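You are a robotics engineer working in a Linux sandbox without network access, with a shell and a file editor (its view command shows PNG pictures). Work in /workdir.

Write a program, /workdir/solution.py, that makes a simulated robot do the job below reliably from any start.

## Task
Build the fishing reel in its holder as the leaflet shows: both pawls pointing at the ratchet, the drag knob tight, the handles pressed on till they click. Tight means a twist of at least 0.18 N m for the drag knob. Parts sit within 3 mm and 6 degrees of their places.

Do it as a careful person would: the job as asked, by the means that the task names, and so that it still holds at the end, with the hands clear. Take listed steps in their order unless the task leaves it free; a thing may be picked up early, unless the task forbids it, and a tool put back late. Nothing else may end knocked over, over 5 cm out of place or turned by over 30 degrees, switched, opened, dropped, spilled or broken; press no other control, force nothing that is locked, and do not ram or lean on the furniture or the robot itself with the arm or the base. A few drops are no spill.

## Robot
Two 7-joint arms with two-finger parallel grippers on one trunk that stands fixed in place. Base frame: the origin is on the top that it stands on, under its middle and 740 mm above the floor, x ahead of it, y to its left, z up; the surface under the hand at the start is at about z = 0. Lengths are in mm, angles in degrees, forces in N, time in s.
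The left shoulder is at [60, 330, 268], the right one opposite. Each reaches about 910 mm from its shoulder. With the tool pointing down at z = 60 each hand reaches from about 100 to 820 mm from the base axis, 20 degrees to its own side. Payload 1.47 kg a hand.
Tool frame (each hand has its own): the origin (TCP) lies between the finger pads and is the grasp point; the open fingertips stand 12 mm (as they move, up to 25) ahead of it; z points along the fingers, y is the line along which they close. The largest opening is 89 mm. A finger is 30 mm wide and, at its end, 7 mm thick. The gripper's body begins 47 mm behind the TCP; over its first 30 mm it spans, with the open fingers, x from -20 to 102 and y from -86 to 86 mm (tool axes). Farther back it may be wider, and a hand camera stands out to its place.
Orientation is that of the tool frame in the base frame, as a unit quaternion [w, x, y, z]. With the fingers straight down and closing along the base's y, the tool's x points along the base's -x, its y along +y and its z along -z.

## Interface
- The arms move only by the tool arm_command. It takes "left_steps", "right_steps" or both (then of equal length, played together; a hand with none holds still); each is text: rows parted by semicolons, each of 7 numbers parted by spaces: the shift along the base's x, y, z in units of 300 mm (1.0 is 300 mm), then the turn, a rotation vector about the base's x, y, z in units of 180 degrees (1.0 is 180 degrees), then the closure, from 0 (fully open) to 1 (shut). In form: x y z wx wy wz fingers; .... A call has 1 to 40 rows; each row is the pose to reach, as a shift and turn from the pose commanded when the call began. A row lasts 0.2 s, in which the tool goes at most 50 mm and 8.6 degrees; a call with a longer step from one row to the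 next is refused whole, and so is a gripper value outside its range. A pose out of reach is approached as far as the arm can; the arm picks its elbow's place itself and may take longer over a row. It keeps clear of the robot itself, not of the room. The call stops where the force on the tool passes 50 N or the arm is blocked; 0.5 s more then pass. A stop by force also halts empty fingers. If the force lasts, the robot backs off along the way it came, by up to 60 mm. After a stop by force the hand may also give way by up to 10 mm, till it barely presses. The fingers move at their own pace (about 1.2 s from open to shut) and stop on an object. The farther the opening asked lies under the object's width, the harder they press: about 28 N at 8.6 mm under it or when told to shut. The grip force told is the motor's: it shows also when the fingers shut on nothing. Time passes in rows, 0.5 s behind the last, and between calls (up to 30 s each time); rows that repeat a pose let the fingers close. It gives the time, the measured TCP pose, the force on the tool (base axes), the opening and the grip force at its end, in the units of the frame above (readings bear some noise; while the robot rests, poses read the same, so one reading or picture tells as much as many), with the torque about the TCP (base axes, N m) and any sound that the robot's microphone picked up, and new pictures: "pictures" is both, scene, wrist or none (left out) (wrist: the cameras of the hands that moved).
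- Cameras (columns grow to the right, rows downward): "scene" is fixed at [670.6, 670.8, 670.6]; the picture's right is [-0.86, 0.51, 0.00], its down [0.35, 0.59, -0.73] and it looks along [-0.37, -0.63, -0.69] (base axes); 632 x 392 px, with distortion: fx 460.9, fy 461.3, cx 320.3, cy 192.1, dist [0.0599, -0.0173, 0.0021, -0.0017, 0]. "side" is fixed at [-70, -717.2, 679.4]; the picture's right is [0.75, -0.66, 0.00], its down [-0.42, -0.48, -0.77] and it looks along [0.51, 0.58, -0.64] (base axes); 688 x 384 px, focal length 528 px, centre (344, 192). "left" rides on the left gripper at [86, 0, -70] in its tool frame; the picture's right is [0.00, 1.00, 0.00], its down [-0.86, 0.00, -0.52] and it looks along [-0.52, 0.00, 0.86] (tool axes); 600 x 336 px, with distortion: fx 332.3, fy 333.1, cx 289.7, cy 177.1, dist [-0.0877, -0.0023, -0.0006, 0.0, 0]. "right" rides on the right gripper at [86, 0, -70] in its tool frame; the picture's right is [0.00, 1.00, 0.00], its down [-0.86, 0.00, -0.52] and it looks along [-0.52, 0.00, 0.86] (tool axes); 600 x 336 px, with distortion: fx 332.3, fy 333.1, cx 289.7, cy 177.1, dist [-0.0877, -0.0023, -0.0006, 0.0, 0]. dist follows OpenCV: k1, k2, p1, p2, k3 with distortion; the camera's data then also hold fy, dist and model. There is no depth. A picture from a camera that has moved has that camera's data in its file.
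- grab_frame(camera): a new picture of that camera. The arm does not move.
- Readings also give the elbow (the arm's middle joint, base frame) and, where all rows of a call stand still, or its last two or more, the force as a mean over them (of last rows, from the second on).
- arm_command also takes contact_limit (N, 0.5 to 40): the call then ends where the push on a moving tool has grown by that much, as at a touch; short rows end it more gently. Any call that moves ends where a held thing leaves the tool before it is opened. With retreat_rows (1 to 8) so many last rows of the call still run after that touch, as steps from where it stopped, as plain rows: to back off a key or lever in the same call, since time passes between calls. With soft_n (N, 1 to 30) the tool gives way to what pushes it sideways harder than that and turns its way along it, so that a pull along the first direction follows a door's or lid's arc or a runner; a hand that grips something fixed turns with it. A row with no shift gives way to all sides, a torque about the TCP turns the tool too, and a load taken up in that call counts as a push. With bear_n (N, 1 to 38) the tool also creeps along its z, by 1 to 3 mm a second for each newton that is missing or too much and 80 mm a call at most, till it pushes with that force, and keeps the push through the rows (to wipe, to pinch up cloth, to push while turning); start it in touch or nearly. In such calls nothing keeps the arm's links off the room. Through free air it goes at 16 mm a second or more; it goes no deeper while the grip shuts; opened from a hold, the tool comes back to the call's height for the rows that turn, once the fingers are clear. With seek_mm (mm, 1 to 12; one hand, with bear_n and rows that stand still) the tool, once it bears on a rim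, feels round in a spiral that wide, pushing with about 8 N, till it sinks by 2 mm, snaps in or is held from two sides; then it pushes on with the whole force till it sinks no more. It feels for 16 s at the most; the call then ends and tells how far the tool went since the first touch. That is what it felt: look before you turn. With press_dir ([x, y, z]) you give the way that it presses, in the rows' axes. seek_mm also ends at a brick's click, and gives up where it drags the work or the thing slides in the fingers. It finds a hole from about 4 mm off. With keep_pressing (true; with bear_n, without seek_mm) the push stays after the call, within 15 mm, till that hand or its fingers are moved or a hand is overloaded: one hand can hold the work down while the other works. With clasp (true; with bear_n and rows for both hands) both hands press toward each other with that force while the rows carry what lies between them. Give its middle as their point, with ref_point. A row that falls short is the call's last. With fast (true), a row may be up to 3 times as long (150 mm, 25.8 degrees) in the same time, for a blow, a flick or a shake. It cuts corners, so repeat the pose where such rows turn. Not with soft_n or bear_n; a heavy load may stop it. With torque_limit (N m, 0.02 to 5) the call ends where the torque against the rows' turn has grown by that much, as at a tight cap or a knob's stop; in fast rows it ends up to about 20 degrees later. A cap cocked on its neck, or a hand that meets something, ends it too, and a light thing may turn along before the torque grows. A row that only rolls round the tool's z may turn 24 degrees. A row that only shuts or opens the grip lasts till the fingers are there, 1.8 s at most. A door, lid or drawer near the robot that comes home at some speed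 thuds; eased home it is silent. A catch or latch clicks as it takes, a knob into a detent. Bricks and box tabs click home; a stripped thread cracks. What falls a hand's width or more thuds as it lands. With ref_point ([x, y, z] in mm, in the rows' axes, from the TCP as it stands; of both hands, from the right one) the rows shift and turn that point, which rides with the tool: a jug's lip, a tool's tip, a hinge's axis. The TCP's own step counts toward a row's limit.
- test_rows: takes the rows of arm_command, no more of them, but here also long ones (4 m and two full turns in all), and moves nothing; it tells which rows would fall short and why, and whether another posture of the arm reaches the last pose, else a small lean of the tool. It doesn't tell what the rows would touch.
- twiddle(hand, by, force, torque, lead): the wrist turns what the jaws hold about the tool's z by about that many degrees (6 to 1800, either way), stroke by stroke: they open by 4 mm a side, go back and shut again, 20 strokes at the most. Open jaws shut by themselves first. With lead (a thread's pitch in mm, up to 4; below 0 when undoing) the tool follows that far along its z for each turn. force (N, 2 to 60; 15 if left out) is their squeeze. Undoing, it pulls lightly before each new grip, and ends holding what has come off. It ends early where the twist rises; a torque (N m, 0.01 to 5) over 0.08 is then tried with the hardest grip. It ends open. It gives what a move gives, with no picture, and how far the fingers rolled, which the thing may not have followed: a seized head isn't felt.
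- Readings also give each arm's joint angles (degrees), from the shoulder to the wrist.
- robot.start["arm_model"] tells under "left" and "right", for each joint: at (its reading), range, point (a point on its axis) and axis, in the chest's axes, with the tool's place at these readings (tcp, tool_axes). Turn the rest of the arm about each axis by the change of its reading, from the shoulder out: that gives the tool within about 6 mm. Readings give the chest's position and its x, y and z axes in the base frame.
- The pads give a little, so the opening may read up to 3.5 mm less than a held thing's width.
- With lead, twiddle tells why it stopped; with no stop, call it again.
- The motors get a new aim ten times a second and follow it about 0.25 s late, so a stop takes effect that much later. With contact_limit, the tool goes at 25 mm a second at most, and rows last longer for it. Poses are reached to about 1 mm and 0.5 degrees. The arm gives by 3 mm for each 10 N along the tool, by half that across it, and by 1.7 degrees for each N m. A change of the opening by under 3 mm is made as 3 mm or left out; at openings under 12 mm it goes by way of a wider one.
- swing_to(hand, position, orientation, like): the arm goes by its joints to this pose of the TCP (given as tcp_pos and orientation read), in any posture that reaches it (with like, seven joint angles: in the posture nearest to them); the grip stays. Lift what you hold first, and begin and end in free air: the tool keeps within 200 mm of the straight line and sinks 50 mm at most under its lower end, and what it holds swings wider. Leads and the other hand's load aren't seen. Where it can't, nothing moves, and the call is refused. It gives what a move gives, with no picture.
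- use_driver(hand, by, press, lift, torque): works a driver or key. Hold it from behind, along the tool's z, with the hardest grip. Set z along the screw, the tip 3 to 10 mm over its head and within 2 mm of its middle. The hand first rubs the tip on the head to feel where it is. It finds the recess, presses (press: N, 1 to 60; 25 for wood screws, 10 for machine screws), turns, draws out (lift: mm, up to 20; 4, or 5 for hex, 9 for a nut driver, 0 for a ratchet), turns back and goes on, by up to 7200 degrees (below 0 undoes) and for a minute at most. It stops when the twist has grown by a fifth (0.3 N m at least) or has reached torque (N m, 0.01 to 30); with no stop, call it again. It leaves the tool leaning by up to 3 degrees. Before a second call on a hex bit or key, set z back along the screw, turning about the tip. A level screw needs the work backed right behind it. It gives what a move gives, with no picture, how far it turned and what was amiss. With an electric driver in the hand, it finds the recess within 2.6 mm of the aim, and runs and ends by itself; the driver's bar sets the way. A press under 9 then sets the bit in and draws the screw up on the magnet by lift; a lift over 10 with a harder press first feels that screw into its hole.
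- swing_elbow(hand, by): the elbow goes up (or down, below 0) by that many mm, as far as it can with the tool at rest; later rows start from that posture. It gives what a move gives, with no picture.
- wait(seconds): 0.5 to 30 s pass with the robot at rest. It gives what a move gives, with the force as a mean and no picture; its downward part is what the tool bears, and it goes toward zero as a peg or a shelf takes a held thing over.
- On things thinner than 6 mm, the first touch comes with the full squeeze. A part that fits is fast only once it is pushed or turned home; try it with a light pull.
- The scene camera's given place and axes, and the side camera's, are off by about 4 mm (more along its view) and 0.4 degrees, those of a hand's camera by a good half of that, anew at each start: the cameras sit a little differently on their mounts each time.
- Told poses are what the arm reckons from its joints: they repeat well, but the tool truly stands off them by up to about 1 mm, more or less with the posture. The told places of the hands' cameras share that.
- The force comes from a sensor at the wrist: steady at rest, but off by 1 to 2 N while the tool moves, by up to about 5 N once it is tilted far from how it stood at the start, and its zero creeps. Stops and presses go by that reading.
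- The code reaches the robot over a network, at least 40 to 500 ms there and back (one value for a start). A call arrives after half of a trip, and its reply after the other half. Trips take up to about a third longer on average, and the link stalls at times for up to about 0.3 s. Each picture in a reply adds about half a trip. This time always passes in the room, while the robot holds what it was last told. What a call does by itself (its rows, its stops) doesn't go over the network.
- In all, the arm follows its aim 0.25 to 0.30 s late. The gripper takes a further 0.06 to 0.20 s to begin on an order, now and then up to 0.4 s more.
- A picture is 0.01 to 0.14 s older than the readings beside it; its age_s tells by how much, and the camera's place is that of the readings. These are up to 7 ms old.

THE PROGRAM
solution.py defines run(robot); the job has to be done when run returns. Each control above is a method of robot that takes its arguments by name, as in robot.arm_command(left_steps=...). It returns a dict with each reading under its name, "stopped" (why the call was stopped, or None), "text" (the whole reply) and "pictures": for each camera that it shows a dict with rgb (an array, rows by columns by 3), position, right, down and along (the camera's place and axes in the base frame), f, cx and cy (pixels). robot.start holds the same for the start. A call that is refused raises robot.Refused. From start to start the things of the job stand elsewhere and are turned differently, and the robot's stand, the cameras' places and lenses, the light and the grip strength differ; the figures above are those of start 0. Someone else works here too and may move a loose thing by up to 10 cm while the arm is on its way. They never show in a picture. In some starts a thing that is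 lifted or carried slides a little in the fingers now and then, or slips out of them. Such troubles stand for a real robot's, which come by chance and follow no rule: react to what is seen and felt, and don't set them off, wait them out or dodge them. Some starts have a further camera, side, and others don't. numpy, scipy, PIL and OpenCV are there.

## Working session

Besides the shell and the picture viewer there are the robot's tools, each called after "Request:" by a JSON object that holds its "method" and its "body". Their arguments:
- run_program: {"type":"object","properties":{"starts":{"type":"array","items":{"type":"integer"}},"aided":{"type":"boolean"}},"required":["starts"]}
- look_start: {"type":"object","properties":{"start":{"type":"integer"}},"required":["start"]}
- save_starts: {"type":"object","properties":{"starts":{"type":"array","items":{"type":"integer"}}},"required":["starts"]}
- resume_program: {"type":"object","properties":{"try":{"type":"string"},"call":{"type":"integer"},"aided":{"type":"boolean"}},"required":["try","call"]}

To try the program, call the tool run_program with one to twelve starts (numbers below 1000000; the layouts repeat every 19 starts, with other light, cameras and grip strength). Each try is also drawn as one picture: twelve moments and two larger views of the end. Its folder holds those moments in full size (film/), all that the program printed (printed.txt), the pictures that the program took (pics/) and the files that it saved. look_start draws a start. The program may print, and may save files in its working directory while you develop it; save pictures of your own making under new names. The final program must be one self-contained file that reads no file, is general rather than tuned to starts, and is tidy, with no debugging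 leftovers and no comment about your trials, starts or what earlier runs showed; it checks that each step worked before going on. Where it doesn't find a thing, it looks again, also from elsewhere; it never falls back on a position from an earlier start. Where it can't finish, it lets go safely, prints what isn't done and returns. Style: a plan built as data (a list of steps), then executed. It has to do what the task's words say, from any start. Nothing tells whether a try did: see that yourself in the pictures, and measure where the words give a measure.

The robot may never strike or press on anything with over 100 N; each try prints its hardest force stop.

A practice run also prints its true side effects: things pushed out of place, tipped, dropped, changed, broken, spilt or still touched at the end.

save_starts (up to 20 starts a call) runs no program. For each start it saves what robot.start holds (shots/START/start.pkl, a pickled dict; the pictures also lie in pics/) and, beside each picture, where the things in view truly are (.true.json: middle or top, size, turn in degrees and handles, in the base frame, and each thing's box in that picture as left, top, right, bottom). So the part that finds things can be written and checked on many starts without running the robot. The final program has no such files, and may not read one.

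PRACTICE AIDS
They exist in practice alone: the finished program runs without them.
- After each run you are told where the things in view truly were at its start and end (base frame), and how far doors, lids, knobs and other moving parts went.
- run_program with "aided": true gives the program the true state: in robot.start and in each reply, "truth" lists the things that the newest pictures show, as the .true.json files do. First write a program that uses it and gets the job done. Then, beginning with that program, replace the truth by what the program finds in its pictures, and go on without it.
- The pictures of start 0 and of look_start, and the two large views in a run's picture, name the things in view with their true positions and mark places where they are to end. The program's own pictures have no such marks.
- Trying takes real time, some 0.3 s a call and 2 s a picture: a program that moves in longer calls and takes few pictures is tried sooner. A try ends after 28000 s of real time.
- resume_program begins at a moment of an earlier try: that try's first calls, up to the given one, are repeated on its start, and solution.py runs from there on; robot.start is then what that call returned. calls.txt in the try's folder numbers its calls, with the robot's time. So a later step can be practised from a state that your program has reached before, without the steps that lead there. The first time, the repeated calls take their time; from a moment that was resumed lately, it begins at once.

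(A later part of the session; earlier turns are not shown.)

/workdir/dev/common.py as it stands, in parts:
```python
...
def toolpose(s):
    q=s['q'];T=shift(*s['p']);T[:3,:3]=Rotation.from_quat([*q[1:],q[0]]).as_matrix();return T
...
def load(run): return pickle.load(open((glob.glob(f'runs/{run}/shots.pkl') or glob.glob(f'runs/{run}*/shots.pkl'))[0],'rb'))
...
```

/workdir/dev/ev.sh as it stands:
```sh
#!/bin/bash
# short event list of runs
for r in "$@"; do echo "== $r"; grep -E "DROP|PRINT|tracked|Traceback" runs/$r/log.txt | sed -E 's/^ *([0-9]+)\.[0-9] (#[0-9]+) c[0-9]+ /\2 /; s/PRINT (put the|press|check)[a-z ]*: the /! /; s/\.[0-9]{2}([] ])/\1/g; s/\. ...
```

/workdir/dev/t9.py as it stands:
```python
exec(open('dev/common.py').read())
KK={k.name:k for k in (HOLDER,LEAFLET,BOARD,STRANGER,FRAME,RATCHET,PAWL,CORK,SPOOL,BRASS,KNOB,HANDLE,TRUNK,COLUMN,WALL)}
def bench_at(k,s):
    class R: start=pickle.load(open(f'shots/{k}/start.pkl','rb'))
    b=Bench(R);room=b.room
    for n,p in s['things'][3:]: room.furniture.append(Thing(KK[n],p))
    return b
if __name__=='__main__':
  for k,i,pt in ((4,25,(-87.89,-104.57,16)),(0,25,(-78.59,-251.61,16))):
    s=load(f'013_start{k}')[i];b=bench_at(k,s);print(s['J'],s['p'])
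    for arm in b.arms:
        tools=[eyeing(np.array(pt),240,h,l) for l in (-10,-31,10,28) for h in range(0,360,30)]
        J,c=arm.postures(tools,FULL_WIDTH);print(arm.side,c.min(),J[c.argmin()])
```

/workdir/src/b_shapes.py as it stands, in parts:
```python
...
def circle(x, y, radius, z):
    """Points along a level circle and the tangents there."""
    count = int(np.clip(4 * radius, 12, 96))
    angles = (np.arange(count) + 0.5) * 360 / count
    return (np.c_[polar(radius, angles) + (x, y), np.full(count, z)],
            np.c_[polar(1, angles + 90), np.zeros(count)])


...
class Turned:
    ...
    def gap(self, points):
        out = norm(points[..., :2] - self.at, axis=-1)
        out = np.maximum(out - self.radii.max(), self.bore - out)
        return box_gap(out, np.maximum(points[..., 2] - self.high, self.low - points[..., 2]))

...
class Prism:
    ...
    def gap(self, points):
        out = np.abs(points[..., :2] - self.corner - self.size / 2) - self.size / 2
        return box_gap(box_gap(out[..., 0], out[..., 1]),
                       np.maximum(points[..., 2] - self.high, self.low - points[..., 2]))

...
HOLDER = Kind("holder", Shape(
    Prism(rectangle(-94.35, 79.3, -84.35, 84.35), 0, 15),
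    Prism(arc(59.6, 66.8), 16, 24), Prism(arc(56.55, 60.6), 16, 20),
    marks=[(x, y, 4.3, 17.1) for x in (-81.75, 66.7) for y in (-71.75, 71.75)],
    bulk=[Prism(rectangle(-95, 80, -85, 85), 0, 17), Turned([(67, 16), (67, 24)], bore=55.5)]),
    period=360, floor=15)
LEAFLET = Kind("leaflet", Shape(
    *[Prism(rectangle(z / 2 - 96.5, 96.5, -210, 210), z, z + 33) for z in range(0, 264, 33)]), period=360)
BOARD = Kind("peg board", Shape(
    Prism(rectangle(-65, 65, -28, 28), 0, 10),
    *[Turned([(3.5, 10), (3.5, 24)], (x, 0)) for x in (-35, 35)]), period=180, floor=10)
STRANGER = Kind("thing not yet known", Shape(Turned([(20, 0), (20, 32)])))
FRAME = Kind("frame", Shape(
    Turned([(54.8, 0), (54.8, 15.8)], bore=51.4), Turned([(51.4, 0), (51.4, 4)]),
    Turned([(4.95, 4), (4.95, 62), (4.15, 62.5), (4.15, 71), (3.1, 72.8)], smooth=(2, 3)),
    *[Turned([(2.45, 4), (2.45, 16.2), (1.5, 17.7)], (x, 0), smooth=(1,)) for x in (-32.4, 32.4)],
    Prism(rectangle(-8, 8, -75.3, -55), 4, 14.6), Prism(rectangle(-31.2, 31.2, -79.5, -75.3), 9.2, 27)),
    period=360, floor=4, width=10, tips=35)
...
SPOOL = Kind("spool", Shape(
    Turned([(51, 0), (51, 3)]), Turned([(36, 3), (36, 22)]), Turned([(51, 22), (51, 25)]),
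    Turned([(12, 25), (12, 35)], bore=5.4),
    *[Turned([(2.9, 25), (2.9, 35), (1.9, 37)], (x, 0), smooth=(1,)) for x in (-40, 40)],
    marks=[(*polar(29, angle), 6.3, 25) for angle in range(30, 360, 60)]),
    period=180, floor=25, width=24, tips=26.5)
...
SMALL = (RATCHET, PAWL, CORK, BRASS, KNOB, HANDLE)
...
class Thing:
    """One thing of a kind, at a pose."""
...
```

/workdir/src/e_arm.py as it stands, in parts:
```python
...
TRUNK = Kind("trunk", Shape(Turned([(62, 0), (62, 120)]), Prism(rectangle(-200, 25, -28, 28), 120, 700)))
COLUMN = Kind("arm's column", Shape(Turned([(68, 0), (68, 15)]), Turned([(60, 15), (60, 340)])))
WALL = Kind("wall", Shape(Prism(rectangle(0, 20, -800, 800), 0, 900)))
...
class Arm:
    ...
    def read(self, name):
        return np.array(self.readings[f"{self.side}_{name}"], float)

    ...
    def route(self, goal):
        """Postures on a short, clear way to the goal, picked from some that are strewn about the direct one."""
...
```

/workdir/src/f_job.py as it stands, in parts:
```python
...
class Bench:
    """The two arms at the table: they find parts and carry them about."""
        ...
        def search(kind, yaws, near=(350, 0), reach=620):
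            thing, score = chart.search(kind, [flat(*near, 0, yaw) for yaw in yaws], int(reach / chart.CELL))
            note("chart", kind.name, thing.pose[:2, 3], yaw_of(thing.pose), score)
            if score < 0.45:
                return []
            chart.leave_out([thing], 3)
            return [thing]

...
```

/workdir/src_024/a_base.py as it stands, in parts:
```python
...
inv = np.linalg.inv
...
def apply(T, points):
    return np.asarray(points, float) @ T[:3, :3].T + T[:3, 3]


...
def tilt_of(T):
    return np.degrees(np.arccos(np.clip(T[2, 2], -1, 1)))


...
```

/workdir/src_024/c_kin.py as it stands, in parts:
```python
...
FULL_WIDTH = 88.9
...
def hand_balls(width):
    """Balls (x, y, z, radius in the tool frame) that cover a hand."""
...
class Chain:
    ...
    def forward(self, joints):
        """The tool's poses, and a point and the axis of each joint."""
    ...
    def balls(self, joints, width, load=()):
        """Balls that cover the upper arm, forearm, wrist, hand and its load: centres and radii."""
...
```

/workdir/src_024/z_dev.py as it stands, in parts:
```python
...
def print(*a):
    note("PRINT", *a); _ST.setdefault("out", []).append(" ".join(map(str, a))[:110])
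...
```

Request:
{"method": "run_program", "body": {"starts": [64,65,66,67,68,69,70,71,72,73,74,75]}}

```text
start 64: the program ran to its end; ended at 947 s after 595 calls; force stops 0; side effects: none; picture: runs/025_start64/film.png
truly, at the start (base frame, mm): reel frame middle [146.0, 88.0, 37.0], turned 64.0 degrees; brass ratchet middle [310.0, 151.0, 7.0], turned 44.0 degrees; steel pawl middle [284.0, 94.0, 6.0], turned -105.0 degrees; steel pawl middle [550.0, 279.0, 6.0], turned -79.0 degrees; cork washer middle [463.0, 185.0, 23.0], turned -83.0 degrees; reel spool middle [496.0, -185.0, 19.0], turned -8.0 degrees; brass washer middle [472.0, 116.0, 22.0], turned -83.0 degrees; drag knob middle [380.0, -238.0, 8.0], turned 112.0 degrees; reel handle middle [205.0, -230.0, 8.0], turned -149.0 degrees; reel handle middle [391.0, -405.0, 8.0], turned -154.0 degrees; peg board middle [467.0, 150.0, 12.0], turned -83.0 degrees; fishing reel leaflet middle [669.0, -50.0, 133.0], turned -90.0 degrees
truly, at the end (base frame, mm): reel frame middle [360.0, -51.0, 53.0], turned -90.0 degrees; brass ratchet middle [375.0, -52.0, 26.0], turned 31.0 degrees; cork washer middle [375.0, -51.0, 35.0], turned -135.0 degrees; reel spool middle [375.0, -51.0, 56.0], turned -90.0 degrees; brass washer middle [375.0, -51.0, 75.0], turned -106.0 degrees; drag knob middle [374.0, -51.0, 85.0], turned 125.0 degrees; reel handle middle [375.0, -91.0, 76.0], turned -88.0 degrees; reel handle middle [375.0, -11.0, 76.0], turned 42.0 degrees
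The reel is built.

start 65: the program ran to its end; ended at 967 s after 574 calls; force stops 0; side effects: none; picture: runs/025_start65/film.png
truly, at the start (base frame, mm): reel frame middle [223.0, 82.0, 37.0], turned -157.0 degrees; brass ratchet middle [284.0, 317.0, 7.0], turned 57.0 degrees; steel pawl middle [210.0, 264.0, 6.0], turned 163.0 degrees; steel pawl middle [479.0, 118.0, 6.0], turned 108.0 degrees; cork washer middle [363.0, 112.0, 23.0], turned -70.0 degrees; reel spool middle [207.0, -401.0, 19.0], turned 33.0 degrees; brass washer middle [387.0, 46.0, 22.0], turned -70.0 degrees; drag knob middle [450.0, -259.0, 8.0], turned -18.0 degrees; reel handle middle [354.0, -271.0, 13.0], turned -80.0 degrees; reel handle middle [374.0, -435.0, 8.0], turned -2.0 degrees; fishing reel leaflet middle [600.0, -165.0, 133.0], turned -87.0 degrees; peg board middle [375.0, 79.0, 12.0], turned -70.0 degrees; fishing bobber middle [615.0, 460.0, 15.0], turned -90.0 degrees
truly, at the end (base frame, mm): reel frame middle [312.0, -100.0, 53.0], turned -90.0 degrees; brass ratchet middle [326.0, -100.0, 26.0], turned 10.0 degrees; steel pawl middle [326.0, -129.0, 26.0], turned 89.0 degrees; cork washer middle [326.0, -100.0, 35.0], turned -91.0 degrees; reel spool middle [327.0, -101.0, 56.0], turned -90.0 degrees; brass washer middle [326.0, -100.0, 75.0], turned -89.0 degrees; drag knob middle [326.0, -100.0, 85.0], turned 5.0 degrees; reel handle middle [327.0, -141.0, 76.0], turned -50.0 degrees; reel handle middle [327.0, -61.0, 76.0], turned 34.0 degrees
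The reel is built.

start 66: the program ran to its end; ended at 1337 s after 739 calls; force stops 0; side effects: none; picture: runs/025_start66/film.png
truly, at the start (base frame, mm): reel frame middle [441.0, 348.0, 37.0], turned 144.0 degrees; brass ratchet middle [45.0, 229.0, 7.0], turned 145.0 degrees; steel pawl middle [151.0, 216.0, 6.0], turned -29.0 degrees; steel pawl middle [231.0, 219.0, 6.0], turned 111.0 degrees; cork washer middle [308.0, 183.0, 23.0], turned -58.0 degrees; reel spool middle [249.0, -280.0, 19.0], turned -100.0 degrees; brass washer middle [345.0, 124.0, 22.0], turned -58.0 degrees; drag knob middle [367.0, -251.0, 8.0], turned 36.0 degrees; reel handle middle [72.0, -214.0, 8.0], turned -27.0 degrees; reel handle middle [362.0, -341.0, 8.0], turned 74.0 degrees; fishing reel leaflet middle [541.0, -39.0, 133.0], turned -87.0 degrees; peg board middle [326.0, 154.0, 12.0], turned -58.0 degrees; fishing bobber middle [615.0, 450.0, 15.0], turned -90.0 degrees; fishing bobber middle [565.0, 510.0, 15.0], turned -90.0 degrees
truly, at the end (base frame, mm): reel frame middle [261.0, -50.0, 53.0], turned -91.0 degrees; brass ratchet middle [275.0, -49.0, 26.0], turned -138.0 degrees; steel pawl middle [275.0, -21.0, 26.0], turned -90.0 degrees; steel pawl middle [275.0, -78.0, 26.0], turned 88.0 degrees; cork washer middle [275.0, -50.0, 35.0], turned -91.0 degrees; reel spool middle [275.0, -49.0, 56.0], turned 89.0 degrees; brass washer middle [275.0, -49.0, 75.0], turned -76.0 degrees; drag knob middle [275.0, -50.0, 85.0], turned 3.0 degrees; reel handle middle [203.0, -381.0, 8.0], turned -38.0 degrees; reel handle middle [362.0, -341.0, 8.0], turned 74.0 degrees
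take the hands clear: there is no clear way for the arm
take the hands clear: there is no clear way for the arm
take the hands clear: there is no clear way for the arm
take the hands clear: there is no clear way for the arm
Not done: put the handle on the spool; press the handle home; put the handle on the spool; press the handle ho

start 67: the program ran to its end; ended at 753 s after 413 calls; force stops 0; side effects: none; picture: runs/025_start67/film.png
truly, at the start (base frame, mm): reel frame middle [332.0, 156.0, 37.0], turned 58.0 degrees; brass ratchet middle [356.0, 357.0, 7.0], turned -164.0 degrees; steel pawl middle [188.0, 308.0, 6.0], turned -60.0 degrees; steel pawl middle [464.0, 313.0, 6.0], turned 22.0 degrees; cork washer middle [463.0, 201.0, 23.0], turned -90.0 degrees; reel spool middle [579.0, -347.0, 19.0], turned 150.0 degrees; brass washer middle [463.0, 131.0, 22.0], turned -90.0 degrees; drag knob middle [415.0, -198.0, 8.0], turned 62.0 degrees; reel handle middle [295.0, -348.0, 8.0], turned -138.0 degrees; reel handle middle [436.0, -276.0, 8.0], turned 56.0 degrees; fishing reel leaflet middle [642.0, -36.0, 133.0], turned -96.0 degrees; peg board middle [463.0, 166.0, 12.0], turned -90.0 degrees
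truly, at the end (base frame, mm): reel frame middle [361.0, -51.0, 53.0], turned -90.0 degrees; brass ratchet middle [375.0, -52.0, 27.0], turned 144.0 degrees; steel pawl middle [108.0, 259.0, 6.0], turned -44.0 degrees; steel pawl middle [375.0, -80.0, 26.0], turned 90.0 degrees; cork washer middle [463.0, 201.0, 23.0], turned -90.0 degrees; reel spool middle [579.0, -347.0, 19.0], turned 150.0 degrees; brass washer middle [463.0, 131.0, 22.0], turned -90.0 degrees; drag knob middle [415.0, -198.0, 8.0], turned 62.0 degrees; reel handle middle [295.0, -348.0, 8.0], turned -138.0 degrees; reel handle middle [436.0, -276.0, 8.0], turned 56.0 degrees
put the pawl on the frame: the arm cannot go there: it found no way there; nothing moved
put the pawl on the frame: the arm cannot go there: it found no way there; nothing moved
put the pawl on the frame: the arm cannot go there: it found no way there; nothing moved
put the pawl on the frame: the arm cannot go there: it found no way there; nothing moved
Not done: put the pawl on the frame; put the cork washer on the frame; check the pawl once more; check the paw

start 68: the program ran to its end; ended at 1036 s after 590 calls; force stops 0; side effects: none; picture: runs/025_start68/film.png
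truly, at the start (base frame, mm): reel frame middle [190.0, 70.0, 37.0], turned -96.0 degrees; brass ratchet middle [288.0, 196.0, 7.0], turned 167.0 degrees; steel pawl middle [409.0, 229.0, 6.0], turned 135.0 degrees; steel pawl middle [580.0, 100.0, 6.0], turned 163.0 degrees; cork washer middle [396.0, 74.0, 23.0], turned -103.0 degrees; reel spool middle [377.0, -517.0, 19.0], turned -111.0 degrees; brass washer middle [380.0, 6.0, 22.0], turned -103.0 degrees; drag knob middle [468.0, -275.0, 8.0], turned -113.0 degrees; reel handle middle [415.0, -306.0, 8.0], turned 140.0 degrees; reel handle middle [381.0, -417.0, 8.0], turned 159.0 degrees; peg board middle [388.0, 40.0, 12.0], turned -103.0 degrees; fishing reel leaflet middle [653.0, -175.0, 133.0], turned -85.0 degrees; fishing bobber middle [715.0, 350.0, 15.0], turned -90.0 degrees; fishing bobber middle [665.0, 410.0, 15.0], turned -90.0 degrees
truly, at the end (base frame, mm): reel frame middle [362.0, -150.0, 53.0], turned -90.0 degrees; cork washer middle [376.0, -150.0, 35.0], turned -136.0 degrees; reel spool middle [376.0, -150.0, 56.0], turned -91.0 degrees; brass washer middle [376.0, -150.0, 75.0], turned -122.0 degrees; drag knob middle [376.0, -150.0, 85.0], turned -98.0 degrees; reel handle middle [376.0, -190.0, 76.0], turned 35.0 degrees; reel handle middle [377.0, -110.0, 76.0], turned -16.0 degrees
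The reel is built.

start 69: the program ran to its end; ended at 1048 s after 577 calls; force stops 0; side effects: none; picture: runs/025_start69/film.png
truly, at the start (base frame, mm): reel frame middle [148.0, 57.0, 37.0], turned 97.0 degrees; brass ratchet middle [354.0, 358.0, 7.0], turned 71.0 degrees; steel pawl middle [291.0, 243.0, 6.0], turned -37.0 degrees; steel pawl middle [318.0, 113.0, 6.0], turned 173.0 degrees; cork washer middle [493.0, 193.0, 23.0], turned -87.0 degrees; reel spool middle [164.0, -217.0, 19.0], turned -162.0 degrees; brass washer middle [497.0, 123.0, 22.0], turned -87.0 degrees; drag knob middle [445.0, -269.0, 8.0], turned 157.0 degrees; reel handle middle [288.0, -272.0, 8.0], turned 142.0 degrees; reel handle middle [374.0, -369.0, 8.0], turned -24.0 degrees; peg board middle [495.0, 158.0, 12.0], turned -87.0 degrees; fishing reel leaflet middle [656.0, 9.0, 133.0], turned -93.0 degrees
truly, at the end (base frame, mm): reel frame middle [360.0, -49.0, 53.0], turned -90.0 degrees; brass ratchet middle [374.0, -49.0, 26.0], turned 0.0 degrees; steel pawl middle [374.0, -20.0, 26.0], turned -89.0 degrees; steel pawl middle [375.0, -77.0, 26.0], turned 90.0 degrees; cork washer middle [374.0, -49.0, 35.0], turned -120.0 degrees; reel spool middle [374.0, -49.0, 56.0], turned 90.0 degrees; brass washer middle [374.0, -49.0, 75.0], turned -105.0 degrees; drag knob middle [374.0, -49.0, 85.0], turned -175.0 degrees; reel handle middle [374.0, -89.0, 76.0], turned 7.0 degrees; reel handle middle [374.0, -9.0, 76.0], turned 121.0 degrees
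The reel is built.

start 70: the program ran to its end; ended at 1136 s after 671 calls; force stops 0; side effects: none; picture: runs/025_start70/film.png
truly, at the start (base frame, mm): reel frame middle [282.0, 121.0, 37.0], turned -172.0 degrees; brass ratchet middle [36.0, 153.0, 7.0], turned -26.0 degrees; steel pawl middle [269.0, 289.0, 6.0], turned -47.0 degrees; steel pawl middle [360.0, 294.0, 6.0], turned 147.0 degrees; cork washer middle [405.0, 163.0, 23.0], turned -72.0 degrees; reel spool middle [250.0, -283.0, 19.0], turned 43.0 degrees; brass washer middle [426.0, 96.0, 22.0], turned -72.0 degrees; drag knob middle [463.0, -148.0, 8.0], turned -36.0 degrees; reel handle middle [464.0, -285.0, 8.0], turned -158.0 degrees; reel handle middle [527.0, -409.0, 8.0], turned 64.0 degrees; peg board middle [416.0, 129.0, 12.0], turned -72.0 degrees; fishing reel leaflet middle [614.0, -38.0, 133.0], turned -88.0 degrees; fishing bobber middle [665.0, 400.0, 15.0], turned -90.0 degrees; fishing bobber middle [615.0, 460.0, 15.0], turned -90.0 degrees
truly, at the end (base frame, mm): reel frame middle [312.0, -100.0, 53.0], turned -90.0 degrees; brass ratchet middle [326.0, -100.0, 26.0], turned -142.0 degrees; steel pawl middle [326.0, -72.0, 26.0], turned -89.0 degrees; steel pawl middle [326.0, -129.0, 26.0], turned 89.0 degrees; cork washer middle [326.0, -100.0, 35.0], turned -105.0 degrees; reel spool middle [326.0, -100.0, 56.0], turned -90.0 degrees; brass washer middle [327.0, -100.0, 75.0], turned -99.0 degrees; drag knob middle [326.0, -100.0, 85.0], turned -39.0 degrees; reel handle middle [326.0, -140.0, 76.0], turned 76.0 degrees; reel handle middle [326.0, -60.0, 76.0], turned 34.0 degrees
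put the pawl on the frame: the pawl slipped out of the fingers
put the pawl on the frame: the pawl does not sit as it should
The reel is built.

start 71: the program ran to its end; ended at 1038 s after 639 calls; force stops 0; side effects: none; picture: runs/025_start71/film.png
truly, at the start (base frame, mm): reel frame middle [237.0, 174.0, 37.0], turned -104.0 degrees; brass ratchet middle [315.0, 358.0, 7.0], turned 4.0 degrees; steel pawl middle [239.0, 302.0, 6.0], turned -55.0 degrees; steel pawl middle [553.0, 286.0, 6.0], turned -174.0 degrees; cork washer middle [417.0, 236.0, 23.0], turned -92.0 degrees; reel spool middle [282.0, -161.0, 19.0], turned -153.0 degrees; brass washer middle [414.0, 166.0, 22.0], turned -92.0 degrees; drag knob middle [401.0, -172.0, 8.0], turned 179.0 degrees; reel handle middle [262.0, -318.0, 8.0], turned 100.0 degrees; reel handle middle [405.0, -365.0, 8.0], turned 73.0 degrees; fishing reel leaflet middle [573.0, 44.0, 133.0], turned -87.0 degrees; peg board middle [415.0, 201.0, 12.0], turned -92.0 degrees; fishing bobber middle [615.0, 560.0, 15.0], turned -90.0 degrees; fishing bobber middle [665.0, 500.0, 15.0], turned -90.0 degrees
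truly, at the end (base frame, mm): reel frame middle [311.0, -1.0, 53.0], turned -90.0 degrees; brass ratchet middle [326.0, -1.0, 26.0], turned -54.0 degrees; steel pawl middle [326.0, 27.0, 26.0], turned -90.0 degrees; steel pawl middle [326.0, -30.0, 26.0], turned 90.0 degrees; cork washer middle [326.0, -2.0, 35.0], turned -135.0 degrees; reel spool middle [326.0, -1.0, 56.0], turned -90.0 degrees; brass washer middle [325.0, -1.0, 75.0], turned -119.0 degrees; drag knob middle [325.0, -1.0, 85.0], turned -160.0 degrees; reel handle middle [326.0, 39.0, 76.0], turned 97.0 degrees; reel handle middle [325.0, -41.0, 76.0], turned -10.0 degrees
put the pawl on the frame: the pawl is no longer where it was
The reel is built.

start 72: the program ran to its end; ended at 1278 s after 762 calls; force stops 0; side effects: none; picture: runs/025_start72/film.png
truly, at the start (base frame, mm): reel frame middle [227.0, 169.0, 37.0], turned -65.0 degrees; steel pawl middle [326.0, 24.0, 6.0], turned -13.0 degrees; steel pawl middle [369.0, 154.0, 6.0], turned 72.0 degrees; cork washer middle [465.0, 65.0, 23.0], turned -94.0 degrees; reel spool middle [267.0, -496.0, 19.0], turned 41.0 degrees; brass washer middle [460.0, -5.0, 22.0], turned -94.0 degrees; drag knob middle [358.0, -373.0, 8.0], turned -173.0 degrees; reel handle middle [165.0, -253.0, 8.0], turned 3.0 degrees; reel handle middle [445.0, -415.0, 8.0], turned 146.0 degrees; fishing reel leaflet middle [645.0, -88.0, 133.0], turned -92.0 degrees; peg board middle [463.0, 30.0, 12.0], turned -94.0 degrees
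truly, at the end (base frame, mm): reel frame middle [360.0, -150.0, 53.0], turned -91.0 degrees; steel pawl middle [374.0, -178.0, 26.0], turned 89.0 degrees; steel pawl middle [375.0, -121.0, 26.0], turned -91.0 degrees; cork washer middle [375.0, -149.0, 35.0], turned -121.0 degrees; reel spool middle [375.0, -150.0, 56.0], turned 89.0 degrees; brass washer middle [375.0, -149.0, 75.0], turned -106.0 degrees; drag knob middle [374.0, -150.0, 85.0], turned -147.0 degrees; reel handle middle [375.0, -110.0, 76.0], turned 53.0 degrees; reel handle middle [374.0, -190.0, 76.0], turned 25.0 degrees
put the ratchet on the frame: the ratchet is no longer where it was
The reel is built.

start 73: the program ran to its end; ended at 1106 s after 575 calls; force stops 0; side effects: none; picture: runs/025_start73/film.png
truly, at the start (base frame, mm): reel frame middle [299.0, 128.0, 37.0], turned 111.0 degrees; brass ratchet middle [146.0, 185.0, 7.0], turned 121.0 degrees; steel pawl middle [378.0, 243.0, 6.0], turned 2.0 degrees; steel pawl middle [311.0, 324.0, 6.0], turned 178.0 degrees; cork washer middle [543.0, 185.0, 23.0], turned -108.0 degrees; reel spool middle [268.0, -228.0, 19.0], turned -14.0 degrees; brass washer middle [522.0, 118.0, 22.0], turned -108.0 degrees; drag knob middle [387.0, -238.0, 8.0], turned -107.0 degrees; reel handle middle [158.0, -243.0, 8.0], turned -95.0 degrees; reel handle middle [245.0, -386.0, 8.0], turned -114.0 degrees; fishing reel leaflet middle [616.0, -161.0, 133.0], turned -87.0 degrees; peg board middle [532.0, 152.0, 12.0], turned -108.0 degrees
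truly, at the end (base frame, mm): reel frame middle [362.0, -50.0, 53.0], turned -90.0 degrees; brass ratchet middle [376.0, -50.0, 26.0], turned -80.0 degrees; cork washer middle [376.0, -50.0, 35.0], turned -136.0 degrees; reel spool middle [376.0, -50.0, 56.0], turned 89.0 degrees; brass washer middle [375.0, -50.0, 75.0], turned -136.0 degrees; drag knob middle [376.0, -50.0, 85.0], turned -88.0 degrees; reel handle middle [375.0, -90.0, 76.0], turned 40.0 degrees; reel handle middle [376.0, -10.0, 76.0], turned 33.0 degrees
The reel is built.

start 74: the program ran to its end; ended at 1003 s after 561 calls; force stops 0; side effects: none; picture: runs/025_start74/film.png
truly, at the start (base frame, mm): reel frame middle [209.0, 182.0, 37.0], turned -75.0 degrees; brass ratchet middle [344.0, 376.0, 7.0], turned 153.0 degrees; steel pawl middle [308.0, 299.0, 6.0], turned -96.0 degrees; steel pawl middle [502.0, 219.0, 6.0], turned -42.0 degrees; cork washer middle [404.0, 162.0, 23.0], turned -75.0 degrees; reel spool middle [380.0, -226.0, 19.0], turned -147.0 degrees; brass washer middle [422.0, 94.0, 22.0], turned -75.0 degrees; drag knob middle [509.0, -142.0, 8.0], turned -158.0 degrees; reel handle middle [374.0, -373.0, 8.0], turned -121.0 degrees; reel handle middle [548.0, -315.0, 8.0], turned -72.0 degrees; fishing reel leaflet middle [659.0, -54.0, 133.0], turned -89.0 degrees; peg board middle [413.0, 128.0, 12.0], turned -75.0 degrees
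truly, at the end (base frame, mm): reel frame middle [361.0, -51.0, 53.0], turned -90.0 degrees; brass ratchet middle [375.0, -52.0, 26.0], turned 93.0 degrees; steel pawl middle [375.0, -22.0, 26.0], turned -90.0 degrees; steel pawl middle [375.0, -79.0, 26.0], turned 89.0 degrees; cork washer middle [375.0, -51.0, 35.0], turned -106.0 degrees; reel spool middle [375.0, -51.0, 56.0], turned -91.0 degrees; brass washer middle [375.0, -51.0, 75.0], turned -98.0 degrees; drag knob middle [375.0, -51.0, 85.0], turned -142.0 degrees; reel handle middle [376.0, -11.0, 76.0], turned 30.0 degrees; reel handle middle [375.0, -91.0, 76.0], turned 64.0 degrees
The reel is built.

start 75: the program ran to its end; ended at 1270 s after 635 calls; force stops 0; side effects: none; picture: runs/025_start75/film.png
truly, at the start (base frame, mm): reel frame middle [254.0, 257.0, 37.0], turned -63.0 degrees; brass ratchet middle [270.0, 490.0, 7.0], turned 96.0 degrees; steel pawl middle [322.0, 364.0, 6.0], turned -166.0 degrees; steel pawl middle [396.0, 453.0, 6.0], turned 171.0 degrees; cork washer middle [409.0, 252.0, 23.0], turned -92.0 degrees; reel spool middle [120.0, -142.0, 19.0], turned -103.0 degrees; brass washer middle [407.0, 182.0, 22.0], turned -92.0 degrees; drag knob middle [421.0, -130.0, 8.0], turned 58.0 degrees; reel handle middle [186.0, -234.0, 8.0], turned 102.0 degrees; reel handle middle [298.0, -301.0, 8.0], turned -131.0 degrees; fishing reel leaflet middle [644.0, 38.0, 133.0], turned -92.0 degrees; fishing bobber middle [665.0, 610.0, 15.0], turned -90.0 degrees; peg board middle [408.0, 217.0, 12.0], turned -92.0 degrees; fishing bobber middle [715.0, 550.0, 15.0], turned -90.0 degrees
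truly, at the end (base frame, mm): reel frame middle [362.0, 50.0, 53.0], turned -90.0 degrees; brass ratchet middle [376.0, 50.0, 26.0], turned 21.0 degrees; steel pawl middle [377.0, 22.0, 26.0], turned 90.0 degrees; steel pawl middle [376.0, 79.0, 26.0], turned -89.0 degrees; cork washer middle [376.0, 50.0, 35.0], turned -119.0 degrees; reel spool middle [376.0, 51.0, 56.0], turned 90.0 degrees; brass washer middle [376.0, 51.0, 75.0], turned -150.0 degrees; drag knob middle [376.0, 50.0, 85.0], turned 66.0 degrees; reel handle middle [376.0, 11.0, 76.0], turned -87.0 degrees; reel handle middle [376.0, 91.0, 76.0], turned 30.0 degrees
put the frame on the holder: the frame slipped out of the fingers
put the handle on the spool: the arm cannot go there: it found no way there; nothing moved
put the handle on the spool: there is no clear way for the arm
The reel is built.
```

```bash
cd /workdir && dev/ev.sh 025_start66 025_start67 025_start70 025_start75; for s in 66 67 75; do echo == $s; n=$(grep -n -m1 -E "refused|no way" runs/025_start$s/log.txt | cut -d: -f1); grep -c -E "refused" runs/025_start$s/log.txt; n=$(grep -n -m1 -E "PRINT.*(cannot go|no clear)" runs/025_start$s/log.txt | cut -d: -f1); sed -n "$((n-12)),$((n+5))p" runs/025_start$s/log.txt | sed -E 's/ +/ /g; s/\.[0-9]+//g' | cut -c1-170; done
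```

```text
== 025_start66
#48 tracked pawl[242 81 8 y168 t69] 0.33; #50 ! fingers met something beside the pawl; #53 tracked pawl[243 84 12 y149 t96] 0.54; #63 tracked pawl[256 104 8 y-166 t97] 0.50; #69 tracked pawl[260 100 0 y161 t0] 0.58; #77 tracked pawl[260 280 0 y14 t0] 0.58; #111 ! knob does not go on; #123 PRINT put the handle on the spool: there is no clear way for the ; #123 PRINT take the hands clear: there is no clear way for the arm; #124 PRINT Not done: put the handle on the spool; press the handle hom; 
== 025_start67
#39 ! pawl is no longer where it was; #74 tracked pawl[104 261 0 y-42 t0] 0.73; #74 ! arm cannot go there: it found no way there; nothing moved; #74 PRINT Not done: put the pawl on the frame; put the cork on the fra; 
== 025_start70
#40 tracked pawl[357 -81 20 y-110 t0] 0.59; #50 ! pawl does not sit as it should; #58 tracked pawl[340 39 0 y-111 t0] 0.59; #123 PRINT The reel is built.; 
== 025_start75
#25 tracked frame[271 269 0 y-61 t0] 0.63; #83 ! arm cannot go there: it found no way there; nothing moved; #83 PRINT put the handle on the spool: there is no clear way for the a; #110 PRINT The reel is built.; 
== 66
8
1253 #120 c703 frame [0 0 16 y-90 t0] 0
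1253 #120 c703 knob 0 [ 0 -0 60]
1253 #120 c703 STEP put the handle on the spool 0
1262 #120 c705 went right [ 97. -49. -13. 152. 46. -12. 57.] [-1. -0. -1. 1. -9. 0. 8.]
1265 #120 c706 went right [138. -73. -30. 151. 104. -69. 47.] [-6. 3. 1. -0. 3. 6. -2.]
1267 #120 c707 went right [155. -5. -10. 134. 155. -80. -12.] [-1. 0. 1. -0. -0. 0. 0.]
1268 #120 c708 went right [150. 17. -21. 144. 166. -67. -14.] [-6. -0. 7. 0. -1. -1. 2.]
1269 #121 c710 pick look handle[84 -220 7 y153 t88] 0
1274 #122 c713 pick look handle[84 -220 7 y153 t88] 0
1279 #122 c716 gripped 16 17 0 [-0 0 -0] [57 -206 29 y-27 t129]
1283 #123 c719 load handle[83 -220 118 y153 t87] 0 0 [ 0 -0 0 -0. -0. ] [-0 -0 0 -1. -0. ]
1283 #123 c719 no way right [134 15 -3 144 162 -68 -8] [ 0 -7 -0 141 -1 83 -2 ] 9
1283 #123 c719 PRINT put the handle on the spool: there is no clear way for the arm
1283 #123 c719 STEP put the handle on the spool 1
1283 #123 c719 no way right [134 15 -3 144 162 -68 -8] [ -18 23 7 131 -169 -74 9] 9
1283 #123 c719 PRINT put the handle on the spool: there is no clear way for the arm
1283 #123 c719 STEP put the handle on the spool 2
1283 #123 c719 no way right [134 15 -3 144 162 -68 -8] [ 9 24 -6 130 169 -74 -9] 9
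== 67
38
 620 #73 c320 went left [ 44. -24. -6. 157. -86. 11. 4.] [-1. 0. 1. -0. 0. -1. 0.]
 623 #73 c321 went left [ 58. -50. 0. 169. -0. 85. -1.] [-1. -0. 1. -0. 1. -0. -1.]
 624 #74 c323 trace 2 [[pawl[104 261 0 y-42 t2] 0] [pawl[105 261 12 y-42 t177] 0] [pawl[105 261 13 y-42 t176] 0] [pawl[104 261 0 y134 t3] 0]]
 624 #74 c323 tracked pawl[104 261 0 y-42 t0] 0
 642 #74 c324 refused left [ 57 -49 1 169 0 85 -2. ] [ 57 -42 0 167 -0 89 -0 ] it found no way there; nothing moved
 643 #74 c325 went left [ 57. -46. 1. 169. -0. 87. -1.] [-0. -0. 1. 0. 0. -0. -0.]
 643 #74 c325 refused left [ 56 -46 1 168 0 87 -1] [ 57 -42 0 167 -0 89 -0 ] it found no way there; nothing moved
 644 #74 c326 went left [ 57. -44. 1. 168. 0. 88. -1.] [-1. -0. 1. -0. 0. 0. -0.]
 644 #74 c326 refused left [ 56 -44 1 168. 0 88 -1] [ 57 -42 0 167 -0 89 -0 ] it found no way there; nothing moved
 644 #74 c326 refused left [ 56 -44 1 168. 0 88 -1] [ 56 -43 0 167 0 89 -0 ] it found no way there; nothing moved
 645 #74 c327 went left [ 57. -44. 1. 168. 0. 89. -1.] [-0. 0. 0. -0. 0. -0. -0.]
 645 #74 c327 refused left [ 56 -43 1 167 0 88 -1] [ 56 -43 0 167 0 89 -0 ] it found no way there; nothing moved
 645 #74 c327 PRINT put the pawl on the frame: the arm cannot go there: it found no way there; nothing moved
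 645 #74 c327 STEP put the pawl on the frame 1
 651 #74 c329 went left [ 50. -32. 12. 149. 50. 35. 2.] [-0. 0. 0. -0. 0. 0. 0.]
 654 #74 c330 went left [ 43. -20. 23. 131. 99. -19. 5.] [ 1. 0. -1. 0. -2. -0. 1.]
 654 #74 c330 refused left [ 44 -20. 22 131 97 -19 6] [ 18 23 43 142 171. -71 16] it found no way there; nothing moved
 655 #74 c331 went left [ 31. 2. 33. 137. 134. -45. 11.] [ 3. -0. -3. -0. 0. 0. 0.]
== 75
12
 926 #83 c446 STEP put the handle on the spool 0
 933 #83 c448 went right [ 7. 2. 12. 131. -70. 3. 51.] [ 6. 0. -6. -0. 1. -0. -1.]
 936 #83 c449 went right [ -53. 3. 34. 133. -126. -39. 36.] [ 2. -0. -2. -0. 0. -0. -1.]
 936 #83 c449 refused right [ -51 2 32 132 -125 -38 35] [ -76 20 36 155 -153 -57 16] it found no way there; nothing moved
 937 #83 c450 went right [ -64. 12. 34. 144. -139. -48. 26.] [ 3. -0. -3. 0. 1. -0. -1.]
 937 #83 c450 refused right [ -60 11 31. 144 -138 -48 25] [ -76 20 36 155 -153 -57 16] it found no way there; nothing moved
 939 #83 c451 went right [ -68. 16. 34. 150. -146. -53. 21.] [ 6. -1. -6. -0. 2. -1. -2.]
 939 #83 c451 refused right [ -62 15. 27 150. -144 -54 19] [ -76 20 36 155 -153 -57 16] it found no way there; nothing moved
 940 #83 c452 went right [ -69. 18. 32. 153. -149. -56. 18.] [ 5. -1. -6. 0. 2. -1. -2.]
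 940 #83 c452 refused right [ -64 16 26 153 -146 -57 16. ] [ -76 20 36 155 -153 -57 16] it found no way there; nothing moved
 942 #83 c453 went right [ -70. 19. 31. 154. -150. -57. 16.] [ 3. -1. -3. -0. 1. -1. -1.]
 942 #83 c453 refused right [ -66 17 28. 154 -149. -58 15] [ -76 20 36 155 -153 -57 16] it found no way there; nothing moved
 942 #83 c453 PRINT put the handle on the spool: the arm cannot go there: it found no way there; nothing moved
 942 #83 c453 STEP put the handle on the spool 1
 945 #83 c455 no way right [ -66 16 28 154 -148 -59 15] [-109 58 82 153 171. -51 72] 15
 945 #83 c455 PRINT put the handle on the spool: there is no clear way for the arm
 945 #83 c455 STEP put the handle on the spool 2
 953 #83 c457 went right [ -37. -17. 34. 135. -138. -47. -26.] [-2. -0. 2. -1. -0. -0. 0.]
```

```bash
cd /workdir && cat > dev/t35.py <<'E'
exec(open('dev/t9.py').read().split("if __name__")[0])
import re
class R: start=pickle.load(open('shots/5/start.pkl','rb'))
b=Bench(R);A={a.side:a for a in b.arms}
def nums(s): return np.array(s.split(),float)
def terms(side,J,w=25):
    a=A[side];c,r=a.chain.balls(J,w);g=a.column.gap(c)-r;t=b.room.body[0].gap(c)-r
    return np.c_[g[:,5:12].min(1),g[:,12],g[:,13],g[:,14],g[:,15:19].min(1),g[:,19:].min(1),t[:,5:15].min(1),t[:,15:].min(1)]
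ok={'left':[],'right':[]};bad=[]
for fn in sorted(glob.glob('runs/02[0-9]_*/log.txt')):
    for l in open(fn):
        m=re.search(r'went (\w+) \[(.*?)\] \[(.*?)\]',l)
        if m: ok[m[1]].append(nums(m[2])+nums(m[3]))
        m=re.search(r'refused (\w+) \[(.*?)\] \[(.*?)\] (.*)',l)
        if m and np.abs(nums(m[2])-nums(m[3])).max()<12: bad.append((fn[5:16],m[1],nums(m[3]),m[4][:25]))
print('cols: forearm neck0 neck40 neck80 cam/back hand | trunk-arm trunk-hand')
seen=set()
for fn,side,J,why in bad:
    k=(fn,tuple((J/8).round()))
    if k not in seen: seen.add(k);print('BAD',fn,side[0],J.round().astype(int),terms(side,J[None])[0].round().astype(int),why)
T=np.vstack([terms(s,np.array(ok[s])) for s in ok]);J=np.vstack([ok[s] for s in ok]);print(len(T))
for c in range(8):
    for i in np.argsort(T[:,c])[:3]: print('ok',c,J[i].astype(int),T[i].round().astype(int))
E
python3 dev/t35.py
```

```text
cols: forearm neck0 neck40 neck80 cam/back hand | trunk-arm trunk-hand
BAD 020_start18 r [ -76   21   36  155 -153  -58   17] [131 111  87  67  62  26 356 222] it found no way there; no
BAD 020_start18 r [ -70   19   31  155 -152  -59   15] [132 114  91  70  65  30 359 225] it found no way there; no
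BAD 020_start8/ l [ 74  58 -13  23  -8 125 141] [186 581 557 534 451 473  66 278] it found no way there; no
BAD 022_start37 r [ -75   21   36  155 -153  -58   17] [133 114  90  69  63  28 358 223] it found no way there; no
BAD 024_start56 r [ -1 -54  -3 172   9  84  25] [ 34 103  86  71  39  30 258 251] it found no way there; no
BAD 025_start64 r [ -34  -22   10  152 -169  -59   29] [120  92  72  63  33  49 231 268] it found no way there; no
BAD 025_start66 l [  23  -21   10  151 -169  -59   26] [123  97  77  67  31  54 207 174] it found no way there; no
BAD 025_start67 l [ 57 -42   0 168   0  90   0] [ 50 124 101  78  23   2 148 148] it found no way there; no
BAD 025_start67 l [ 18  23  44 142 171 -72  16] [170 178 147 117  12   7 146 147] it found no way there; no
BAD 025_start67 l [  98   24  -46  142 -171  -72  -18] [171 178 147 117  12   7  71 147] it found no way there; no
BAD 025_start67 l [  62   18  -23  143 -170  -71   -6] [167 174 144 113  13   3 174 159] it found no way there; no
BAD 025_start67 l [-14  29  58 143 164 -71  30] [168 174 144 115   9  10 231 193] it found no way there; no
BAD 025_start67 l [ -3 -38  62 155  25  88 147] [110 198 174 149  44  65  72 117] it found no way there; no
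BAD 025_start67 l [ -33   24   79  148  171  -66 -150] [146 142 117  91  36   1 209 172] it found no way there; no
BAD 025_start67 l [ -32   23   78  147  169  -65 -148] [149 145 121  97  43  13 214 174] it found no way there; no
BAD 025_start75 r [ -76   21   36  156 -153  -58   17] [130 109  85  65  61  25 355 221] it found no way there; no
9053
ok 0 [ 52 -50 -18 177 -54  34  67] [  4  88 103 120 137 144 180 224]
ok 0 [ 45 -48 -11 177 -45  30  62] [  4  93 107 124 141 148 186 228]
ok 0 [ 45 -48 -10 177 -46  30  64] [  4  93 107 124 141 148 182 226]
ok 1 [  19  -28   20  158 -168  -48   85] [ 96  57  48  49  72  40 184 117]
ok 1 [  18  -28   20  158 -168  -48  100] [ 96  57  48  49  60  44 187 127]
ok 1 [ -58  -27   21  157 -167  -49  -62] [100  63  53  53  24  51 199 341]
ok 2 [  19  -28   20  158 -168  -48   85] [ 96  57  48  49  72  40 184 117]
ok 2 [  18  -28   20  158 -168  -48  100] [ 96  57  48  49  60  44 187 127]
ok 2 [ -58  -27   21  157 -167  -49  -62] [100  63  53  53  24  51 199 341]
ok 3 [  19  -28   20  158 -168  -48   85] [ 96  57  48  49  72  40 184 117]
ok 3 [  18  -28   20  158 -168  -48  100] [ 96  57  48  49  60  44 187 127]
ok 3 [ -58  -27   21  157 -167  -49  -62] [100  63  53  53  24  51 199 341]
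ok 4 [  3 -25 -21 156 168 -48  49] [104  68  59  60  12  59 300 289]
ok 4 [  29    2  -13  146 -171  -63    9] [148 141 121 101  14  36 259 217]
ok 4 [  73   19  -29  143 -168  -72   -9] [167 176 145 115  15   4 144 146]
ok 5 [  71   20  -31  143 -168  -71   -8] [168 175 145 115  15   4 153 153]
ok 5 [  73   19  -29  143 -168  -72   -9] [167 176 145 115  15   4 144 146]
ok 5 [ 57 -44   1 168   0  89  -1] [ 49 122 100  78  24   7 146 147]
ok 6 [144  17 -14 144 165 -68 -12] [164 168 139 112  40  32   9  89]
ok 6 [ 97 -36   3 164   1  87  -2] [ 68 146 123 100  45  24  11  29]
ok 6 [145 -25 -35 154 161 -49 106] [112  82  75  74  98  62  15  69]
ok 7 [  76   17  -33  139 -121  -69  -17] [177 200 193 190 167 188 136  18]
ok 7 [  75  -39   -3  161    9   61 -111] [ 82 171 160 156 169 140  78  27]
ok 7 [ 39 -16   4 144 -89 -56 -15] [152 171 186 207 250 239 119  27]
```

```bash
cd /workdir && cat > dev/t36.py <<'E'
exec(open('dev/t35.py').read().split("print('cols")[0])
# nearest point of the column in the tool frame, for accepted and refused postures
def rel(side,J):
    a=A[side];T=a.chain.forward(J)[0];out=[]
    for t in T:
        P=apply(inv(t),np.c_[np.tile(a.chain.shoulder[:2],(3,1)),[0,170,340]]);d=P[2]-P[0]
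        q=P[0]+d*(-80-P[0,2])/d[2];out.append([*q[:2],np.hypot(*q[:2]),180-tilt_of(t),t[2,3]])
    return np.array(out)
seen=set()
for fn,side,J,why in bad:
    k=(fn,tuple((J/8).round()))
    if k not in seen: seen.add(k);print('BAD',fn,side[0],J.round().astype(int),rel(side,J[None])[0].round().astype(int))
import matplotlib
E
sed -i '$d' dev/t36.py; cat >> dev/t36.py <<'E'
im=np.full((800,800,3),255,np.uint8)
for s in ok:
    J=np.array(ok[s])
    for r,j in zip(rel(s,J),J):
        if r[2]<280 and r[3]<40 and r[4]<330: cv2.circle(im,(int(400+r[0]*1.8),int(400-r[1]*1.8)),2,(0,160,0) if abs(j[4])<90 else (200,0,0),-1)
for fn,side,J,why in bad:
    r=rel(side,J[None])[0];cv2.circle(im,(int(400+r[0]*1.8),int(400-r[1]*1.8)),6,(0,0,255),1)
for x,y,z,r in hand_balls(25): cv2.circle(im,(int(400+x*1.8),int(400-y*1.8)),int((r+60)*1.8),(200,200,200),1)
cv2.imwrite('/tmp/m.png',im)
E
python3 dev/t36.py
```

```text
BAD 020_start18 r [ -76   21   36  155 -153  -58   17] [  36 -143  148   58  136]
BAD 020_start18 r [ -70   19   31  155 -152  -59   15] [  38 -147  152   57  136]
BAD 020_start8/ l [ 74  58 -13  23  -8 125 141] [ 574 -334  664   31  271]
BAD 022_start37 r [ -75   21   36  155 -153  -58   17] [  41 -145  150   58  136]
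BAD 024_start56 r [ -1 -54  -3 172   9  84  25] [-126   88  154   25  139]
BAD 025_start64 r [ -34  -22   10  152 -169  -59   29] [ 106 -116  157   10  166]
BAD 025_start66 l [  23  -21   10  151 -169  -59   26] [116 112 162  10 166]
BAD 025_start67 l [ 57 -42   0 168   0  90   0] [-161    2  161   35  139]
BAD 025_start67 l [ 18  23  44 142 171 -72  16] [240  -2 240  50 138]
BAD 025_start67 l [  98   24  -46  142 -171  -72  -18] [240  -2 240  50 138]
BAD 025_start67 l [  62   18  -23  143 -170  -71   -6] [229  36 232  50 138]
BAD 025_start67 l [-14  29  58 143 164 -71  30] [228  11 228  47 126]
BAD 025_start67 l [ -3 -38  62 155  25  88 147] [253 -20 253  38 119]
BAD 025_start67 l [ -33   24   79  148  171  -66 -150] [-178  -36  181   40  139]
BAD 025_start67 l [ -32   23   78  147  169  -65 -148] [-182  -40  186   37  131]
BAD 025_start75 r [ -76   21   36  156 -153  -58   17] [  33 -142  146   58  136]
```

View /tmp/m.png

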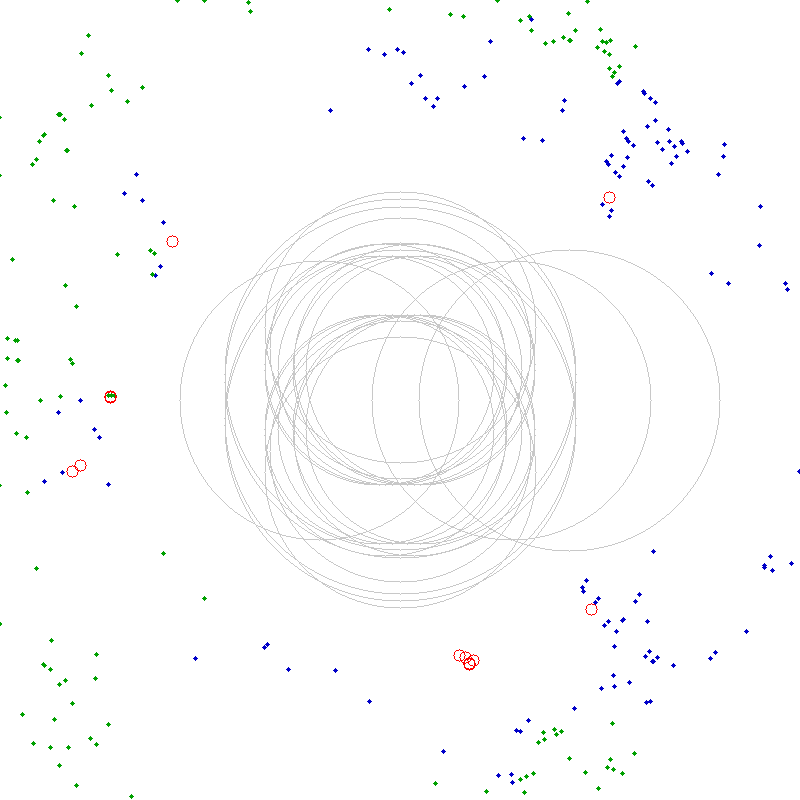

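```bash
cd /workdir && cat > dev/t37.py <<'E'
exec(open('dev/t9.py').read().split("if __name__")[0])
import re
ALL={k.name:k for k in (TRUNK,COLUMN,WALL,STRANGER,LEAFLET,HOLDER,BOARD,FRAME,SPOOL,*SMALL)}
class R: start=pickle.load(open('shots/5/start.pkl','rb'))
def nums(s): return np.array(s.split(),float)
def cases():
    for fn in sorted(glob.glob('runs/02[2-9]_*/log.txt')):
        seen=set();S=None
        for l in open(fn):
            m=re.search(r'#(\d+) c\d+ no way (\w+) \[(.*?)\] \[(.*?)\] (.*)',l)
            if m and (m[3] not in seen) and len(seen)<3:
                seen.add(m[3]);S=S or load(fn.split('/')[1]);s=S[int(m[1])];b=Bench(R);a={x.side:x for x in b.arms}[m[2]]
                b.room.furniture=[Thing(ALL[n],p) for n,p in s['things'][3:]]
                b.readings[m[2]+'_joint angles']=nums(m[3]);a.opening=FULL_WIDTH
                if s['load'] and s['side']==m[2]:
                    a.load=Thing(ALL[s['load'][0]],s['load'][1]);a.in_hand=inv(toolpose(s))@a.load.pose;a.opening=0
                yield fn[5:16],a,nums(m[3]),nums(m[4])
if __name__=='__main__':
  for name,a,s,g in cases():
    t0=time.time()
    try: r=len(a.route(g))
    except NoWay: r='NOWAY'
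    print(name,a.side[0],s.astype(int),g.astype(int),bool(a.load),a.gap(np.array([s,g]),a.opening).round(),r,round(time.time()-t0,1))
E
python3 dev/t37.py
```

```text
022_start28 r [  29    5   20  139 -170  -65   14] [150  16 -20 144 165 -67 -14] False [50. 10.] NOWAY 1.2
022_start37 r [ -64   14   28  153 -146  -59   16] [-107   58   81  152  171  -52   72] False [22. -4.] 2 0.7
024_start56 r [ 35 -44   0 167   0  67   4] [144 -30   0 158  -1  76  -4] False [52. 94.] NOWAY 2.5
024_start56 r [153 -34   6 161  -6  76 -19] [  5 -23   0 153   1  59   4] False [ 78. 112.] 2 0.9
024_start56 r [ 35 -44   0 167   0  67   4] [171 -16  -5 152 168 -51 -36] False [51. 31.] NOWAY 2.6
025_start66 r [134  15  -3 144 162 -68  -8] [  0  -7   0 141  -1  83  -2] True [ 12. 100.] NOWAY 3.6
025_start75 r [ -66   16   28  154 -148  -59   15] [-109   58   82  153  171  -51   72] False [ 9. -7.] 2 0.7
```

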